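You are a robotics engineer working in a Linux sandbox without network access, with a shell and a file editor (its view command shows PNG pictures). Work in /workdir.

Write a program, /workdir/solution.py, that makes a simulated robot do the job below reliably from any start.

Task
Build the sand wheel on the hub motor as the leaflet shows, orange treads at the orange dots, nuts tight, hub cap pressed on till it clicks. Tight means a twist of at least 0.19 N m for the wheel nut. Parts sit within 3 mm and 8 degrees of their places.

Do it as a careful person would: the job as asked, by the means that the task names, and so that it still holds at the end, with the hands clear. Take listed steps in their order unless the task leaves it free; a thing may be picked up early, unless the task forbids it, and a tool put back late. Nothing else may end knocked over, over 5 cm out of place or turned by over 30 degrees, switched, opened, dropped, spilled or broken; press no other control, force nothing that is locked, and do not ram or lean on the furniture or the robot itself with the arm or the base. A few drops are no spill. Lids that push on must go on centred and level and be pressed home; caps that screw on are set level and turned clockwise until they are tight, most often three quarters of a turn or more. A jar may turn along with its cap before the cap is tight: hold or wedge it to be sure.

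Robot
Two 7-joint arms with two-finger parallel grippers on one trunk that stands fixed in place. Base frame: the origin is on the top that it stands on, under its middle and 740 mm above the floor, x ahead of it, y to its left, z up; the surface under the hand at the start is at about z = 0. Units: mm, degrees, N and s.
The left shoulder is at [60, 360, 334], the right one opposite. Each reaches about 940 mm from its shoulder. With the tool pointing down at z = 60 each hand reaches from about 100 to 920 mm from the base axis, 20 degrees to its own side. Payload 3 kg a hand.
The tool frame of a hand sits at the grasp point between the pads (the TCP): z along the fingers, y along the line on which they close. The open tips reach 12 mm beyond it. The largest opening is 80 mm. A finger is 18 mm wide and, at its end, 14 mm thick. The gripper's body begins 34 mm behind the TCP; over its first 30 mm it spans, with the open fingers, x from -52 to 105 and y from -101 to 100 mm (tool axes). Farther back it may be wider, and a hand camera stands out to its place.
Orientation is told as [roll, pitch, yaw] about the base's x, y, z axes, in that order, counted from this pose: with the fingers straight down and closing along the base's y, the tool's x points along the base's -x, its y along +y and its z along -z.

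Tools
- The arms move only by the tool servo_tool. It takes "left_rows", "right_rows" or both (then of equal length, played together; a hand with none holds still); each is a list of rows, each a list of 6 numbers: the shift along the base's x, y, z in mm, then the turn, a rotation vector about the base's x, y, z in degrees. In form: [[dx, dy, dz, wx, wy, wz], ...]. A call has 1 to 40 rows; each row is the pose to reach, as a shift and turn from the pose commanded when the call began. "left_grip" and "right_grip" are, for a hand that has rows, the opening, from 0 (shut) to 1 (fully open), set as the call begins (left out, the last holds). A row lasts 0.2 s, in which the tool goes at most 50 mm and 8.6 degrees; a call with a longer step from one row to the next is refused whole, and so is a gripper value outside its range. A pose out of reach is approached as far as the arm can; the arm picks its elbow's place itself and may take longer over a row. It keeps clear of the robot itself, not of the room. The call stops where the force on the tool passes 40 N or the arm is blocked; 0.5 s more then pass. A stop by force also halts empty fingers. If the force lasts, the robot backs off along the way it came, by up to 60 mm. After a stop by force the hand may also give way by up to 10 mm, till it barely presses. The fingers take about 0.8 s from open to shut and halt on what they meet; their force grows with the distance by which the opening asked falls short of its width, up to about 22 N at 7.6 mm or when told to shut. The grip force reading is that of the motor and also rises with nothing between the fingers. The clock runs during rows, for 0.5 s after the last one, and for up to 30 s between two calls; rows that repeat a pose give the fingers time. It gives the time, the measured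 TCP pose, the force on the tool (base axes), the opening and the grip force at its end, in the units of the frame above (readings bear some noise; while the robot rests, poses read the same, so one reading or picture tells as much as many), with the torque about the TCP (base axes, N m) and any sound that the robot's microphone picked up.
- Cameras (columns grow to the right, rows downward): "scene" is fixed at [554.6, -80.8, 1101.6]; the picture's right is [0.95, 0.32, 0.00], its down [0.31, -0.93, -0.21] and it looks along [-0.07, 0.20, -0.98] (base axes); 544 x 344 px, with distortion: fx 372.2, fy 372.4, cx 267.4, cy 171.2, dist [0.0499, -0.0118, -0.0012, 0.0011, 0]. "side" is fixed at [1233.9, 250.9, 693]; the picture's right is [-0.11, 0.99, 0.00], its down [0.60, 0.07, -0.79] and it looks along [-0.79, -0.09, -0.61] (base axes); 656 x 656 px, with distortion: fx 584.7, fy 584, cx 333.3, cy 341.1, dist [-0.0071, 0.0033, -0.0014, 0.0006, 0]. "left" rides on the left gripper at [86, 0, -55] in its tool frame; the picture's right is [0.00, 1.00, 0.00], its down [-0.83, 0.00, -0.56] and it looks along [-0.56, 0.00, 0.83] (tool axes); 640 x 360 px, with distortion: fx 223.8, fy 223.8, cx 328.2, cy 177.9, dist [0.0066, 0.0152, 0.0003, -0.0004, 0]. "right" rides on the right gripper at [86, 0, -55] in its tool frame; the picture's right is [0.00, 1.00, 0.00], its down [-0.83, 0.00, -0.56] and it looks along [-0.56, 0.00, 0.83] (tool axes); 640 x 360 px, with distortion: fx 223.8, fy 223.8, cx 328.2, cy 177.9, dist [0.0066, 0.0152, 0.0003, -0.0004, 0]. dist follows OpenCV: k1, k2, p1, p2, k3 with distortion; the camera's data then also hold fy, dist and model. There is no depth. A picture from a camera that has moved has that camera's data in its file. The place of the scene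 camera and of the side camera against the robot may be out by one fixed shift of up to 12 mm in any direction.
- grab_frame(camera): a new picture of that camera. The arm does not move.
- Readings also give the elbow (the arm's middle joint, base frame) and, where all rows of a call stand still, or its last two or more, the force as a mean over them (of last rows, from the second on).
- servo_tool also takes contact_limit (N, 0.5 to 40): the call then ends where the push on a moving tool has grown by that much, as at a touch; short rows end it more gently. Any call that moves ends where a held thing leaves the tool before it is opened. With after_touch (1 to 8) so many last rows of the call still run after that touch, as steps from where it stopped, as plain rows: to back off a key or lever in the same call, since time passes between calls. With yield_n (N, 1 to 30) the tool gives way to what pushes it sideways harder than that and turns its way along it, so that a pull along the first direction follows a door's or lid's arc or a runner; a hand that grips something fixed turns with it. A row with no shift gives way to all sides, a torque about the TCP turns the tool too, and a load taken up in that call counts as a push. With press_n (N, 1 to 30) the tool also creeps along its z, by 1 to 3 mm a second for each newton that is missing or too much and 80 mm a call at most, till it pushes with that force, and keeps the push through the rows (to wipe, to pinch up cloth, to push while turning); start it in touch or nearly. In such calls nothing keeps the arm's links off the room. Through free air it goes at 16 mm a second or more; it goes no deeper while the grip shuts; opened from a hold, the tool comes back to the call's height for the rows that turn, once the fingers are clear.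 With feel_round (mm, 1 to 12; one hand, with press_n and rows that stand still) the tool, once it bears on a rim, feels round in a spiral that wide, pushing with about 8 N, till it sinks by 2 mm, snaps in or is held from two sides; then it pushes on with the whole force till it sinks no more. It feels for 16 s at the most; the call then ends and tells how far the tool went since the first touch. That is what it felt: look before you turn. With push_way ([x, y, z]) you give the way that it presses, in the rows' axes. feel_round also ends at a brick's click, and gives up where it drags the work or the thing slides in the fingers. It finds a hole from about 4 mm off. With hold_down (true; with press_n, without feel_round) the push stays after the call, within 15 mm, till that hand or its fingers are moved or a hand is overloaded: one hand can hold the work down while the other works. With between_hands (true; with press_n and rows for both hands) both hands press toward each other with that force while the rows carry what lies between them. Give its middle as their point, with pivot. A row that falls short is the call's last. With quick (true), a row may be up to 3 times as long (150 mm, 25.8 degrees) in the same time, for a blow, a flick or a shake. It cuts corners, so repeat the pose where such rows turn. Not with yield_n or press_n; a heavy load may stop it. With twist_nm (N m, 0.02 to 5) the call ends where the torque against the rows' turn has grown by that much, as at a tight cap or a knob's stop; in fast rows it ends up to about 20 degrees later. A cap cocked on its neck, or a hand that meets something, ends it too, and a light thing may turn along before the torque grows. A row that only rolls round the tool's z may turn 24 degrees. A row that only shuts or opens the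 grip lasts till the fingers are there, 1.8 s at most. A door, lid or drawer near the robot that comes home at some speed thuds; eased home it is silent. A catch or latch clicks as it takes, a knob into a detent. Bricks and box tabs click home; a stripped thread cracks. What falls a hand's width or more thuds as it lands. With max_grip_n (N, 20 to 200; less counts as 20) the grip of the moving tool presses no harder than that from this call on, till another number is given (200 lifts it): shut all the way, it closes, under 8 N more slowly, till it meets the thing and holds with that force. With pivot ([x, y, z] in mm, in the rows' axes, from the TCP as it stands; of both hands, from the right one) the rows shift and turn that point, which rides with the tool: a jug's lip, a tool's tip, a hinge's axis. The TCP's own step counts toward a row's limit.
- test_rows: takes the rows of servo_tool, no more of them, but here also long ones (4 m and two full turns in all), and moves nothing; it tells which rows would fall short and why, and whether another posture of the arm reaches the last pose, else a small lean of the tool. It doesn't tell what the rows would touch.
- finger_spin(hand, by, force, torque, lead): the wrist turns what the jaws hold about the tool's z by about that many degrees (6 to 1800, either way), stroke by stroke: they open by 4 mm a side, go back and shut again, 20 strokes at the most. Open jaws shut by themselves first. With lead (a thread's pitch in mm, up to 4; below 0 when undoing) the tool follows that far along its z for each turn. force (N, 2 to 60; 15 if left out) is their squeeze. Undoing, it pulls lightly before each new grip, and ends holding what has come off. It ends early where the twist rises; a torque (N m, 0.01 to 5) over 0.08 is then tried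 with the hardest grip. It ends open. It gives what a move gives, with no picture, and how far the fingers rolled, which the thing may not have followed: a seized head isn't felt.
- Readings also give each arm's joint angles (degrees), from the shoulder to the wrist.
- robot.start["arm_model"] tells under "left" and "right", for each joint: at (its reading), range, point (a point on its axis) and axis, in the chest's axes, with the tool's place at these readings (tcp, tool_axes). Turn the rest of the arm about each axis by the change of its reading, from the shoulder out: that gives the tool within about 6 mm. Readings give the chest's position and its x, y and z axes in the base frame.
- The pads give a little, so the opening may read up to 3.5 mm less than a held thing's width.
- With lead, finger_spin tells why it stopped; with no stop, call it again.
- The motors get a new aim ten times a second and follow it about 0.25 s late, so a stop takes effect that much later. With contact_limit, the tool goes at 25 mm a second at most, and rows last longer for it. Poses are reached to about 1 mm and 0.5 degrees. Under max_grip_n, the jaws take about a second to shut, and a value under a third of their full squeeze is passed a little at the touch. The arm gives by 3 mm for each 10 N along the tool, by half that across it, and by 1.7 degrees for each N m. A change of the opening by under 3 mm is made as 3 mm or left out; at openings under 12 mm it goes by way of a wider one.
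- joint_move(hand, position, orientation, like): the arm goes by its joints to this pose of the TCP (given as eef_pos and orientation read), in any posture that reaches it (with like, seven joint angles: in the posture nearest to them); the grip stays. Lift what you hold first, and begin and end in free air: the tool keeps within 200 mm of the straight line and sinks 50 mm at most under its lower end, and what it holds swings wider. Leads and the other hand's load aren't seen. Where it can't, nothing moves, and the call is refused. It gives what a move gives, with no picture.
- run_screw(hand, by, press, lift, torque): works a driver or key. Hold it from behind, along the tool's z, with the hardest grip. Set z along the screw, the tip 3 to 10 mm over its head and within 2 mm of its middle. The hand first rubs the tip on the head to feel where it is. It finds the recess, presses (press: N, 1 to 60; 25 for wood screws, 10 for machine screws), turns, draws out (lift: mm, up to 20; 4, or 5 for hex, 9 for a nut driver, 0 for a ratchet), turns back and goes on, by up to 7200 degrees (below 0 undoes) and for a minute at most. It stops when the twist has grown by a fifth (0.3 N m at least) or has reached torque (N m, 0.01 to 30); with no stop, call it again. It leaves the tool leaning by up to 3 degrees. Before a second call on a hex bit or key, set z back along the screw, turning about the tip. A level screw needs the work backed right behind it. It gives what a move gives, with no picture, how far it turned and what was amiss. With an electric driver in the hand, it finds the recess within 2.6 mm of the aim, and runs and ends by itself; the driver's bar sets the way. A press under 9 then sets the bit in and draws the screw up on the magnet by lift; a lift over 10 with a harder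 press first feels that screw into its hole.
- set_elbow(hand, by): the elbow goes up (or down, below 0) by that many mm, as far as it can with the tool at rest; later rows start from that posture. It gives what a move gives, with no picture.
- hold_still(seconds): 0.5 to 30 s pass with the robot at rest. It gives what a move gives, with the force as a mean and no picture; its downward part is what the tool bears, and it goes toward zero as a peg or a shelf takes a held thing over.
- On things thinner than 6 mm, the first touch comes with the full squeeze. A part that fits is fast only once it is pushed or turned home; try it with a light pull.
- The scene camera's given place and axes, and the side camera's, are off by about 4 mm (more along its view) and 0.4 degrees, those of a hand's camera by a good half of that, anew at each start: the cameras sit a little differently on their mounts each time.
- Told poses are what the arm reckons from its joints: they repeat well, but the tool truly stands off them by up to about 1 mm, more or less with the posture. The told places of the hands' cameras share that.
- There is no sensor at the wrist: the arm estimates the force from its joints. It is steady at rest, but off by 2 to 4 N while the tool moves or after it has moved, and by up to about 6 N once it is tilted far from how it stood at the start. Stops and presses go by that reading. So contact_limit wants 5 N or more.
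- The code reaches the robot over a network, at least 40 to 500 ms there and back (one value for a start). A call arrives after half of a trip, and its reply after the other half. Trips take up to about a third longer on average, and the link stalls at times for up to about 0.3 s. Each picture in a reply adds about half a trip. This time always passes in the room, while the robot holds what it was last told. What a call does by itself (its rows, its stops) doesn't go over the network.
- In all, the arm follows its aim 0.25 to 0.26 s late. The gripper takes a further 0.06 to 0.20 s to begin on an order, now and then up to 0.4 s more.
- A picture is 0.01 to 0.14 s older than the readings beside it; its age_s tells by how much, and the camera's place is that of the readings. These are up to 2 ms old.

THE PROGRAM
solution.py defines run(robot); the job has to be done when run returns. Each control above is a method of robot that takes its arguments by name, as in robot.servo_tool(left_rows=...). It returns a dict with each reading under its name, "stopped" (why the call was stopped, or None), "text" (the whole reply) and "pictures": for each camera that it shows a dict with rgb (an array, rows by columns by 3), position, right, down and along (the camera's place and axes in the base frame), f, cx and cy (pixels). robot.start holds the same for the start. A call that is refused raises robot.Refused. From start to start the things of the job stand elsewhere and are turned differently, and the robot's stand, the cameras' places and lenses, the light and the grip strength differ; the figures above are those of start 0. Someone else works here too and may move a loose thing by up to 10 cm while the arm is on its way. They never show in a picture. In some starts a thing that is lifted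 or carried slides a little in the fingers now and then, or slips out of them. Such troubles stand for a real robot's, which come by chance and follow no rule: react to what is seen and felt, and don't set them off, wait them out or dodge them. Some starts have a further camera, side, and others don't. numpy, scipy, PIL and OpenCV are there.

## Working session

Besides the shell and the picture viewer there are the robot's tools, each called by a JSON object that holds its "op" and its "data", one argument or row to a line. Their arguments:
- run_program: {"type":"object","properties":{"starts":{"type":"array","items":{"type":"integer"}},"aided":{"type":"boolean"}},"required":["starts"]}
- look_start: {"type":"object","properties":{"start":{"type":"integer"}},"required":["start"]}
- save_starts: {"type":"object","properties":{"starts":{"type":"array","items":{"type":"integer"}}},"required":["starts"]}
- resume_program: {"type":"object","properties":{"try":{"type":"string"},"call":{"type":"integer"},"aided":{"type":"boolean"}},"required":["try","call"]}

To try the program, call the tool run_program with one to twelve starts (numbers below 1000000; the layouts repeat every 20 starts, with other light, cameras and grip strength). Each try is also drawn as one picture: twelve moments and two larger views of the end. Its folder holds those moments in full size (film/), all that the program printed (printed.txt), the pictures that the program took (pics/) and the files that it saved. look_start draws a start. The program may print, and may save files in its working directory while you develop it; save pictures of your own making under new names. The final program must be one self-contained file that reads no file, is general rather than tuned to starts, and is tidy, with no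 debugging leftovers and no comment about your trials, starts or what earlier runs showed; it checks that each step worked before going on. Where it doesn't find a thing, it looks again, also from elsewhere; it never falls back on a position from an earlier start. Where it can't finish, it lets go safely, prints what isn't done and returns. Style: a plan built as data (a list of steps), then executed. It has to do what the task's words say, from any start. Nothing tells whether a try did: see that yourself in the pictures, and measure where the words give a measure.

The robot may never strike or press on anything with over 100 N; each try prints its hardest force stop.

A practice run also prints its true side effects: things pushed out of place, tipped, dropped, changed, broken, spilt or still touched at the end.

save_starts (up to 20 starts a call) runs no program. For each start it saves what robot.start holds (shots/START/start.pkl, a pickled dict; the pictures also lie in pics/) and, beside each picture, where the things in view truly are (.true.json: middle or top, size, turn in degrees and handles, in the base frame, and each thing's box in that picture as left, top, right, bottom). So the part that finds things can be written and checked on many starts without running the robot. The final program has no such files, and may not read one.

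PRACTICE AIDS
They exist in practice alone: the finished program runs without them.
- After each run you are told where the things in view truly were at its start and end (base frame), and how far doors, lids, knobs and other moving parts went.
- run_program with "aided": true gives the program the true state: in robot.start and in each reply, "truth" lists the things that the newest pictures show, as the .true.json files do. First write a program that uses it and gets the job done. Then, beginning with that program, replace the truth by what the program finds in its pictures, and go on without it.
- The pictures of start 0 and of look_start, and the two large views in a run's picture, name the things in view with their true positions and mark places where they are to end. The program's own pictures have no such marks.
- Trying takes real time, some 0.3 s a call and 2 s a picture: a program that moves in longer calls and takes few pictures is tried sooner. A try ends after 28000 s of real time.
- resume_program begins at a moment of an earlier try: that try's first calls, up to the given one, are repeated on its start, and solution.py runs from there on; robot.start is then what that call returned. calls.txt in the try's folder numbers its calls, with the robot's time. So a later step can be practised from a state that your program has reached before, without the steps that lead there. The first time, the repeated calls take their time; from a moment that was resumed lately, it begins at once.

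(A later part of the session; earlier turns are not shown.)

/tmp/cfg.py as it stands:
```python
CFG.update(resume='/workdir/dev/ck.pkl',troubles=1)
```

```bash
cd /workdir; ls; wc -l src/*; cat dev/build.sh; cat dev/mk.sh
```

```text
__pycache__
dev
pics
runs
shots
solution.py
src
start0
view
  107 src/a_geom.py
  262 src/b_shapes.py
  135 src/c_view.py
  258 src/d_find.py
  197 src/e_arm.py
  202 src/f_bench.py
  231 src/g_plan.py
  498 src/h_job.py
   76 src/z_run.py
 1966 total
#!/bin/bash
# build.sh [extra.py ...] : solution.py = src (+ dev appendices)
cd /workdir; cat src/[a-z]_*.py > dev/lib.py
cat dev/lib.py "$@" > solution.py
#!/bin/bash
# mk.sh "stop='..',troubles=3" : dev build
cd /workdir; echo "CFG.update($1)" > /tmp/cfg.py; echo "import os; os.environ['OPENBLAS_NUM_THREADS']=os.environ['OMP_NUM_THREADS']='1'" > /tmp/head.py
cat src/[a-z]_*.py > dev/lib.py; cat /tmp/head.py dev/lib.py dev/log.py /tmp/cfg.py > solution.py; python3 -m py_compile solution.py
```

```bash
cd /workdir; cat src/h_job*
```

```text
# ---------------------------------------------------------------- doing the job

HOMES = {"left": over((500, 540, 320), 0), "right": over((490, -470, 380), 10)}

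# Where the hands look over the bench from: x and y from the motor's axis, yaw and pitch.
SURVEY = {"right": [(300, -60, 20, 0), (210, 80, 70, 0), (90, 100, 90, 10), (-50, 110, 90, 10),
                    (-180, 100, 110, 10), (-290, 60, 110, 0), (-250, -40, 60, 10)],
          "left": [(-150, 170, -150, 20), (-30, 160, -90, 15), (110, 160, -90, 15), (230, 170, -90, 15),
                   (340, 170, -90, 10), (300, 200, 0, -10)]}
OUTSKIRTS = [(-220, 320), (30, 320), (280, 320), (-330, 100), (0, 0), (400, 80), (380, -180), (-300, -120)]

TIGHT = 0.19    # N m


class Job:
    def __init__(self, robot):
        self.hands = [Hand(robot, side, HOMES[side]) for side in ("left", "right")]
        self.bench = Bench()
        self.planner = Planner(self.bench, self.hands)
        self.done = set()
        self.lost = []      # where parts were last known that have gone missing

    # ------------------------------------------------------------ moving

    def travel(self, hand, goal, gap=None, then=()):
        """Go through free air, if there is a way; the other hand makes room unless they work together."""
        other = self.planner.other(hand)
        if goal is not hand.home and not other.load:
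            self.park(other)
        rows = self.planner.way(hand, goal, gap, then)
        if rows is None and (goal is hand.home or hand.strayed() and not other.load):
            hand.straighten()
            rows = self.planner.way(hand, goal, gap, then)
        if rows is None:
            self.planner.failed.append((hand, then[-1] if len(then) else goal))
            return False
        stop = hand.cruise(rows, gap)
        self.check_load(hand)
        if not stop and 2.5 < apart(hand.pose, goal)[0] < 30:
            stop = hand.move(goal)
        if stop or apart(hand.pose, goal)[0] > 8:
            self.planner.failed.append((hand, then[-1] if len(then) else goal))
            raise Trouble(f"the {hand.side} hand did not get to {goal[:3, 3].round()}: {stop}")
        return True

    def park(self, hand):
        if apart(hand.pose, hand.home)[0] > 20:
            if not self.travel(hand, hand.home):
                raise Trouble(f"the {hand.side} hand has no way back to its side")
            if hand.strayed():
                hand.straighten()

    def check_load(self, hand):
        if hand.load and hand.reply["stopped"]:
            hand.play([hand.aim] * 3)
        if hand.load and hand.gap < 4:
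            part, hand.load = hand.load, None
            self.lose(part)
            raise Trouble(f"the {part.kind.name} slipped out of the {hand.side} hand at {part.place.round()}")

    # ------------------------------------------------------------ looking

    def look(self, hand):
        view = hand.look()
        if self.bench.board is not None:
            view.tints = tints(view, moved(self.bench.board, BOARD.solids), BOARD_TOP)
        return view

    def look_round(self, place, count, hands=None, back=130.0, pitches=(0,)):
        """Views of a place from up to so many sides."""
        views, hands = [], hands or sorted(self.hands, key=lambda hand: np.linalg.norm(hand.pose[:3, 3] - place))
        sides = list(zip(np.arange(count) * 360 / count - 150, itertools.cycle(pitches)))
        for hand in hands:
            for yaw, pitch in list(sides):
                tools = np.array([over(place, yaw + a, pitch + b, back) for b in (0, 20) for a in (0, 30, -30)])
                able = np.isfinite(self.planner.costs(hand, tools, 80, self.bench.things(), (), 9.0))
                if any(self.travel(hand, tool, 80) for tool in tools[able][:2]):
                    views.append(self.look(hand))
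                    sides.remove((yaw, pitch))
        return views

    def lose(self, part):
        self.bench.parts.remove(part)
        self.done.discard(part.step)
        self.lost.append(part.place.copy())

    def find_motor(self):
        hand = self.hands[1]
        for x, y, yaw in ((470, -30, 90), (470, 20, 0), (330, 0, 60), (620, 0, 60)):
            if self.travel(hand, over((x, y, 300), yaw, 20), 80):
                pose, score = find_level(MOTOR, 55, FLANGE_HEIGHT, self.look(hand), range(0, 360, 15))[0]
                if score > PLAIN:
                    self.bench.parts = [Part(HUB, upright(pose), "fixed")]
                    return
        raise Trouble("the hub motor is not to be seen")

    def calibrate(self):
        """Learn how each hand's camera sits, from the motor seen from all sides."""
        motor, poses = self.bench.of(HUB)[0], []
        near = [heading(motor.pose[:3, 0]) + a for a in (-4, 0, 4)]
        for hand in self.hands:
            hand.mount.error, hand.mount.offset = np.eye(4), np.zeros(3)
            views = self.look_round(motor.place, 4, [hand], 155, (-10, 22))
            seen = [(view, *find_level(MOTOR, 55, FLANGE_HEIGHT, view, near)[0]) for view in views]
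            seen = [(view, pose) for view, pose, score in seen if score > SURE and apart(pose, motor.pose)[0] < 30]
            if len(seen) < 3:
                raise Trouble(f"the {hand.side} camera showed the motor in only {len(seen)} views")
            slopes = np.vstack([np.c_[np.eye(3), -view.told[:3, :3]] for view, _ in seen] + [np.r_[UP, 0, 0, 0]])
            places = np.concatenate([pose[:3, 3] for _, pose in seen] + [[FLANGE_HEIGHT]])
            place, error = np.split(np.linalg.lstsq(slopes, places, rcond=None)[0], 2)
            hand.mount.error = shift(*error)
            pose, score = fit(MOTOR, frame(place, UP, seen[0][1][:3, 1]), [view for view, _ in seen],
                              give=level(3, 2, 0.5, 0.15), mount=hand.mount)
            if score < PLAIN:
                raise Trouble(f"the {hand.side} camera's views of the motor do not agree")
            poses.append(upright(pose))
        motor.pose = stepped(poses[0], between(*poses) / 2)
        for hand, pose in zip(self.hands, poses):
            hand.mount.offset = motor.place - pose[:3, 3]
        self.bench.board = motor.pose @ shift(z=-FLANGE_HEIGHT) @ turn(z=-90)

    def survey(self, aside=0.0):
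        """Look over the whole bench for the parts."""
        views = []
        for hand in self.hands[::-1]:
            for x, y, yaw, pitch in SURVEY[hand.side]:
                tools = [self.bench.board @ over((x + aside, y, z), yaw + aside, pitch) for z in (180, 230)]
                if any(self.travel(hand, tool, 80) for tool in tools):
                    views.append(self.look(hand))
        self.bench.take_stock(views, np.array([0, -140, 1.5]), np.array([930, 340, 75]))

    def search(self, place):
        """Look for missing parts round a place."""
        low = np.array([place[0] - 150, place[1] - 150, 1.5])
        on_wheel = np.linalg.norm((place - self.bench.of(HUB)[0].place)[:2]) < 200
        views = self.look_round(np.r_[place[:2], 60 if on_wheel else 20], 6, back=170, pitches=(-18, 0))
        if len(views) > 2:
            self.bench.take_stock(views, low, low + [300, 300, 180 if on_wheel else 80])

    def hunt(self, kind):
        """Look for a part that has gone missing: over the bench anew, then on the table all round it."""
        self.survey(aside=25.0 * (-1) ** len(self.planner.failed))
        for x, y in OUTSKIRTS:
            if not self.bench.loose(kind):
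                self.search(apply(self.bench.board, [x, y, 0]))

    def sight(self, hand, part, guesses, view=None):
        """Fit a part in the hand's camera, beginning at the guesses. Tells the pose and its score."""
        other = self.planner.other(hand)
        screens = np.concatenate([self.bench.screens(part), moved(other.pose, gripper(round(other.gap)).solids)])
        doubt, colour = PLAIN if part.kind.shape is TREAD else 1.0, 0.35
        if part in (hand.load, other.load):
            doubt, colour = SURE + 0.08, 0.0
        pose, score = identify(part.kind, guesses, [view or self.look(hand)], screens, doubt, colour)
        return part.kind.shape.nearest(pose, part.pose), score

    def sight_load(self, hand):
        """See how the part really sits in the fingers. Gives the view."""
        part, view = hand.load, self.look(hand)
        pose, score = self.sight(hand, part, [part.pose], view)
        if score < PLAIN:
            slips = [hand.pose @ shift(x, 0, z) @ turn(y=a) @ inv(hand.grasp)
                     for x in (-6, 0, 6) for z in (-6, 0, 6, 12) for a in (-40, -20, 0, 20, 40)]
            slipped, rival = self.sight(hand, part, slips, view)
            if rival > score + 0.05:
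                pose, score = slipped, rival
        if score > SURE:
            part.pose, hand.grasp = pose, inv(pose) @ hand.pose
        return view

    # ------------------------------------------------------------ taking and giving

    def grip(self, take):
        """From the stand-off, close in on a part and shut the jaws on it."""
        hand, start = take.hand, take.hand.aim
        hand.move(take.tool @ shift(z=8 - STAND_OFF))
        hand.feel_toward(take.tool, 5, 10)
        short = apart(hand.pose, take.tool)[0]
        if short < 3.5:
            hand.set_gap(0)
            if abs(hand.gap - take.width) < 4.5:
                return
        felt = f"shut to {hand.gap} mm" if short < 3.5 else f"stopped {short:.0f} mm short"
        hand.set_gap(take.gap)
        hand.move(start)
        self.planner.failed.append((hand, take.tool))
        raise Trouble(f"the {hand.side} hand {felt} at the {take.part.kind.name}")

    def release(self, hand):
        hand.load = None
        hand.set_gap(hand.gap + LET_GO)
        hand.move(hand.aim @ shift(z=-STAND_OFF), 20)

    def pick(self, parts, seats=None):
        """Lift one of the parts. Gives the hand that holds it."""
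        refused, put_off = [], []
        for take in itertools.chain(self.planner.picks(parts, seats), put_off):
            hand, part = take.hand, take.part
            if take in refused or len(refused) > 80:
                continue
            if refused and take not in put_off and self.planner.shunned(hand, take.tool):
                put_off.append(take)
                continue
            onward = [take.tool @ shift(z=2), *take.lift(take.tool), take.tool]
            if not self.travel(hand, take.tool @ shift(z=-STAND_OFF), take.gap, onward):
                refused.append(take)
                continue
            pose, score = self.sight(hand, part, [part.pose])
            if score < SURE or part.kind.shape.differs(pose, part.pose) > 7:
                self.planner.failed.append((hand, take.tool))
                if score > PLAIN:
                    part.pose = pose
                else:
                    self.lose(part)
                raise Trouble(f"the {part.kind.name} at {part.place.round()} is not as it was seen before")
            part.pose = upright(pose, 1.5 if part.kind in RIMS else 7.0 if part.kind.shape.round_part else 4.0)
            self.grip(take)
            hand.load, hand.grasp = part, inv(part.pose) @ hand.pose
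            for pose, pace in zip(take.lift(hand.aim), (5, 15)):
                hand.move(pose, pace)
            self.check_load(hand)
            self.sight_load(hand)
            return hand
        return None

    def hand_over(self, giver, seats):
        """Pass the held part to the other hand, in a grasp that can seat it."""
        part, taker = giver.load, self.planner.other(giver)
        ends, tried = self.planner.seating_costs(taker, part, seats), 0
        for _, index in self.planner.partners(part, giver.grasp, giver.gap, ends)[:8]:
            take = Take(taker, part, index, part.kind.grasps.widths[index] + 14, 0.0)
            for place in self.planner.meeting_places(giver, part, giver.grasp, giver.gap, index)[:3]:
                tried += 1
                if tried > 8 or not self.travel(giver, place @ giver.grasp):
                    continue
                self.sight_load(giver)
                if not self.travel(taker, take.tool @ shift(z=-STAND_OFF), take.gap, [take.tool]):
                    continue
                pose, score = self.sight(taker, part, [part.pose])
                if score > SURE:
                    giver.grasp, part.pose = inv(pose) @ giver.pose, pose
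                if clearance(gripper(round(take.gap)), take.tool, [(gripper(round(giver.gap)), giver.pose)])[0] < 0.5:
                    raise Trouble(f"the {part.kind.name} has slid too far to be handed over")
                self.grip(take)
                taker.load, taker.grasp = part, inv(part.pose) @ taker.pose
                self.release(giver)
                self.park(giver)
                self.check_load(taker)
                self.sight_load(taker)
                return taker
        raise Trouble(f"the hands found no way to pass the {part.kind.name} on")

    def set_down(self, hand):
        """Set the held part down on a free spot."""
        part = hand.load
        for place in self.planner.resting_places(hand):
            if self.travel(hand, shift(z=30) @ place @ hand.grasp, then=[place @ hand.grasp]):
                self.sight_load(hand)
                hand.move(shift(z=12) @ place @ hand.grasp, 10)
                hand.feel_toward(shift(z=-4) @ place @ hand.grasp, 2, 6, 9)
                self.check_load(hand)
                self.release(hand)
                part.pose, score = self.sight(hand, part, [place])
                if score < SURE:
                    self.lose(part)
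                return
        raise Trouble(f"there is no free spot in reach for the {part.kind.name}")

    def move_aside(self, parts):
        hand = self.pick(parts)
        if hand is None:
            raise Trouble(f"no hand can take the {parts[0].kind.name} at {parts[0].place.round()}")
        self.set_down(hand)

    def free(self, parts):
        """For parts that no hand can take: move a neighbour aside, or else have them looked at anew."""
        others = [other for other in self.bench.loose(*SMALL_PARTS) if other not in parts
                  and min(np.linalg.norm(other.place - part.place) for part in parts) < 140]
        hand = self.pick(others)
        if hand:
            self.set_down(hand)
        else:
            self.lose(parts[0])

    def make_room(self):
        """Move aside each part that the wheel would cover or shut in as it grows."""
        wheel = (WHOLE_WHEEL, self.bench.board)
        for part in self.bench.loose(*SMALL_PARTS):
            if np.linalg.norm((part.place - self.bench.board[:3, 3])[:2]) < 190:
                takes = self.planner.takes(part, self.bench.things(*self.bench.loose()) + [wheel])
                lifted = [shift(z=rise) @ part.pose for rise in (0, 30, 60)]
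                if len(takes) < 6 or clearance(part.kind.shape, lifted, [wheel]).min() < 0:
                    self.move_aside([part])

    # ------------------------------------------------------------ building

    def seat_of(self, step):
        return self.bench.of(step.base)[0].pose @ step.seat

    def mount(self, step):
        """Fetch a part of the step's kind and seat it."""
        kind = step.kind
        if not self.bench.loose(kind):
            self.hunt(kind)
        parts = self.bench.loose(kind)
        if not parts:
            raise Trouble(f"no loose {kind.name} is to be seen")
        seats = np.array([self.seat_of(step) @ turn(z=a) for a in range(0, 360, kind.symmetry)])
        way_in = [shift(z=rise) @ seats[0] for rise in (0, 30, 60)]
        for part in self.bench.loose():
            if clearance(kind.shape, way_in, [(part.kind.shape, part.pose)]).min() < 0:
                if part.kind is kind:
                    parts = [part]
                else:
                    self.move_aside([part])
        hand = self.pick(parts, seats)
        if hand is None:
            self.free(parts)
            raise Trouble(f"no hand could take the {kind.name} at {parts[0].place.round()}")
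        if not np.isfinite(self.planner.seat_costs(hand, hand.load, hand.grasp, hand.gap, seats)).any():
            hand = self.hand_over(hand, seats)
        self.seat(hand, step, seats)

    def aim_at_seat(self, hand, step, seat):
        """Look at the held part and at what it goes on, in one picture. Gives the seat as seen."""
        view, base = self.sight_load(hand), self.bench.of(step.base)[0]
        pose, score = fit(base.kind.shape, base.pose, [view], (2, 1.5, 1, 1), level(1, 0.3, 0.7, 0.2), self.bench.screens(base))
        if not np.isfinite(self.planner.seat_costs(hand, hand.load, hand.grasp, hand.gap, seat[None])[0]):
            raise Trouble(f"the {step.kind.name} has slid too far in the fingers to be seated")
        return pose @ inv(base.pose) @ seat if score > SURE else seat

    def seat(self, hand, step, seats):
        """Lower the held part into its place, let go, and see that it sits there."""
        part, kind = hand.load, step.kind
        above, near = shift(z=kind.entry + 30), shift(z=kind.entry + 9)
        if kind.shape is TREAD:
            above, near = shift(6, 0, 2 * TREAD_HALF + 18), shift(3) @ near
        costs = self.planner.seat_costs(hand, part, hand.grasp, hand.gap, seats)
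        planned = next((seat for seat in seats[np.argsort(costs)[:min(3, np.isfinite(costs).sum())]]
                        if self.travel(hand, seat @ above @ hand.grasp, then=[seat @ hand.grasp])), None)
        if planned is None:
            raise Trouble(f"the {hand.side} hand finds no way to seat the {kind.name}")
        seat = self.aim_at_seat(hand, step, planned)
        hand.move(seat @ above @ hand.grasp)
        for attempt in range(4):
            hand.move(seat @ near @ hand.grasp, 5, contact_limit=8)
            self.check_load(hand)
            seat = self.aim_at_seat(hand, step, planned)
            hand.move(seat @ shift(z=kind.entry + 3) @ hand.grasp, 4, contact_limit=8)
            hand.move(seat @ shift(z=kind.deepest) @ hand.grasp, 2 + kind.entry / 40, contact_limit=8)
            if attempt % 2 and (inv(seat) @ part.pose)[2, 3] > kind.home:
                hand.play([hand.aim] * 2, press_n=10, feel_round=3, push_way=[0, 0, -1])
            self.check_load(hand)
            height = (inv(seat) @ part.pose)[2, 3]
            if height < kind.home:
                break
            print(f"the {kind.name} stopped {height:.0f} mm over its seat")
            hand.move(shift(z=max(0, kind.entry + 6 - height)) @ hand.aim, 5)
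        else:
            hand.move(seat @ above @ hand.grasp, 10)
            raise Trouble(f"the {kind.name} does not go in")
        self.release(hand)
        part.pose, part.step = seat @ shift(z=kind.rest), step
        self.confirm(hand, part)

    def sits(self, part):
        """Whether a part, as last seen, is where its step puts it."""
        off = inv(self.seat_of(part.step)) @ part.pose
        turned = 0 if part.kind.shape.round_part else wrap(heading(off[:3, 0]), part.kind.symmetry)
        return (np.hypot(*off[:2, 3]) < 2.8 and -3 < off[2, 3] < part.kind.rest + 3.5
                and abs(turned) < 7 and angle(off[:3, 2], UP) < (2.5 if part.kind in RIMS else 7))

    def confirm(self, hand, part):
        """See that a part is in its seat; if one view leaves doubt, look from all sides."""
        expected = part.pose
        part.pose, score = self.sight(hand, part, [expected])
        if score < SURE or not self.sits(part):
            part.pose = expected
            self.verify([part], self.look_round(expected[:3, 3], 3, back=110))

    def verify(self, parts, views):
        """Check seated parts against the views; those that are not in place are loose or lost again."""
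        wrong = []
        for part in parts:
            part.pose, score = identify(part.kind, [part.pose], views, self.bench.screens(part), SURE, 0.5)
            if score < SURE:
                self.lose(part)
                wrong.append(part)
            elif not self.sits(part):
                self.done.discard(part.step)
                part.step = None
                wrong.append(part)
        if wrong:
            raise Trouble("not in place: " + ", ".join(f"{part.kind.name} at {part.place.round()}" for part in wrong))

    def check_treads(self):
        rim = self.bench.of(WHITE_RIM)[0]
        views = self.look_round(rim.place + 30 * UP, 4, back=130)
        self.verify(self.bench.of(ORANGE_TREAD, BLACK_TREAD), views)

    def above(self, place, gap, height):
        """Bring a hand, fingers down, to this height over a place on the wheel."""
        tools = np.array([over(place + height * UP, yaw) for yaw in range(0, 360, 30)])
        options = [(cost + np.linalg.norm(hand.pose[:3, 3] - place) / 200 + abs(joint + 45) / 60, i, hand.side)
                   for hand in self.hands for i, (cost, joint) in enumerate(zip(
                       self.planner.costs(hand, tools, gap, self.bench.things()), hand.arm.solve(tools)[0][:, 6]))]
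        for cost, i, side in sorted(options)[:8]:
            hand = self.hands[side == "right"]
            if np.isfinite(cost) and self.travel(hand, tools[i], gap):
                return hand
        raise Trouble(f"no hand gets over {place.round()}")

    def seated_by(self, step):
        return next(part for part in self.bench.parts if part.step is step)

    def reach_nut(self, step):
        """See how high a nut stands on its stud, and put the open jaws round it. Gives the hand and the height."""
        nut, seat = self.seated_by(step), self.seat_of(step)[:3, 3]
        hand = self.above(seat, 38, 50)
        self.confirm(hand, nut)
        hand = self.above(seat, 38, 50)
        height = np.clip(nut.place[2] - seat[2] - 0.5, 0.5, 7)
        if hand.move(shift(z=height + 15.5 - 50) @ hand.aim, 5, contact_limit=10):
            raise Trouble("the fingers have met something on their way round the nut")
        return hand, height

    def screw_down(self, step):
        """Spin a nut down its stud until it meets the rim."""
        for _ in range(6):
            hand, height = self.reach_nut(step)
            stop = hand.call("finger_spin", hand=hand.side, by=780, force=25, torque=0.3, lead=1.0)
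            hand.move(shift(z=30) @ hand.aim, 10)
            if height < (4 if stop else 1):
                return
        raise Trouble("the nut does not go down its stud")

    def tighten(self, step):
        """Turn a nut on with the hardest grip, stroke by stroke, until it bears the twist that is asked for.

        The twist is the wrist's reading at a stroke's end, less the reading once the jaws are open."""
        hand, _ = self.reach_nut(step)
        start, twists, tight = hand.aim, [], False
        while len(twists) < 20 and not tight:
            hand.set_gap(0)
            hand.play(line(start, start @ turn(z=24), swing=4))
            held = hand.twist
            hand.set_gap(38)
            twists.append(held - hand.twist)
            hand.move(start)
            tight = len(twists) > 6 and np.mean(twists[-5:]) > TIGHT
        hand.move(shift(z=30) @ start, 10)
        print(f"  it bears {np.mean(twists[-5:]):.2f} N m")
        if not tight:
            raise Trouble("the nut is not tight")

    def press_home(self, step):
        """Press the cap down with the shut fingers until it clicks."""
        cap, seat = self.seated_by(step), self.seat_of(step)[:3, 3]
        hand = self.above(seat, 0, 45)
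        top, touching = hand.aim, shift(z=-22) @ hand.aim
        for force in (18, 30, 30):
            hand.move(touching, 2, contact_limit=6)
            hand.play([hand.aim] * 8, press_n=force)
            hand.move(top, 10)
            hand.move(top)
            if force > 18 and any("snap" in either.heard or "click" in either.heard for either in self.hands):
                hand.move(shift(z=20) @ top, gap=60)
                self.confirm(hand, cap)
                return
        raise Trouble("the cap has not clicked")

    def clear_hands(self):
        for hand in self.hands:
            self.park(hand)

    # ------------------------------------------------------------ mending

    def tidy_up(self):
        """After trouble: set down what a hand still holds, and look for what has gone missing."""
        for hand in self.hands:
            self.check_load(hand)
            if hand.load:
                self.park(self.planner.other(hand))
                self.set_down(hand)
        while self.lost:
            place = self.lost.pop()
            if self.bench.missing():
                self.search(place)

    def let_go(self):
        """Lower what a hand still holds until it rests, open the jaws and clear the hands."""
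        for hand in self.hands:
            if hand.load:
                hand.move(shift(z=-hand.pose[2, 3]) @ hand.aim, 5, contact_limit=8)
                self.release(hand)
        self.clear_hands()
```

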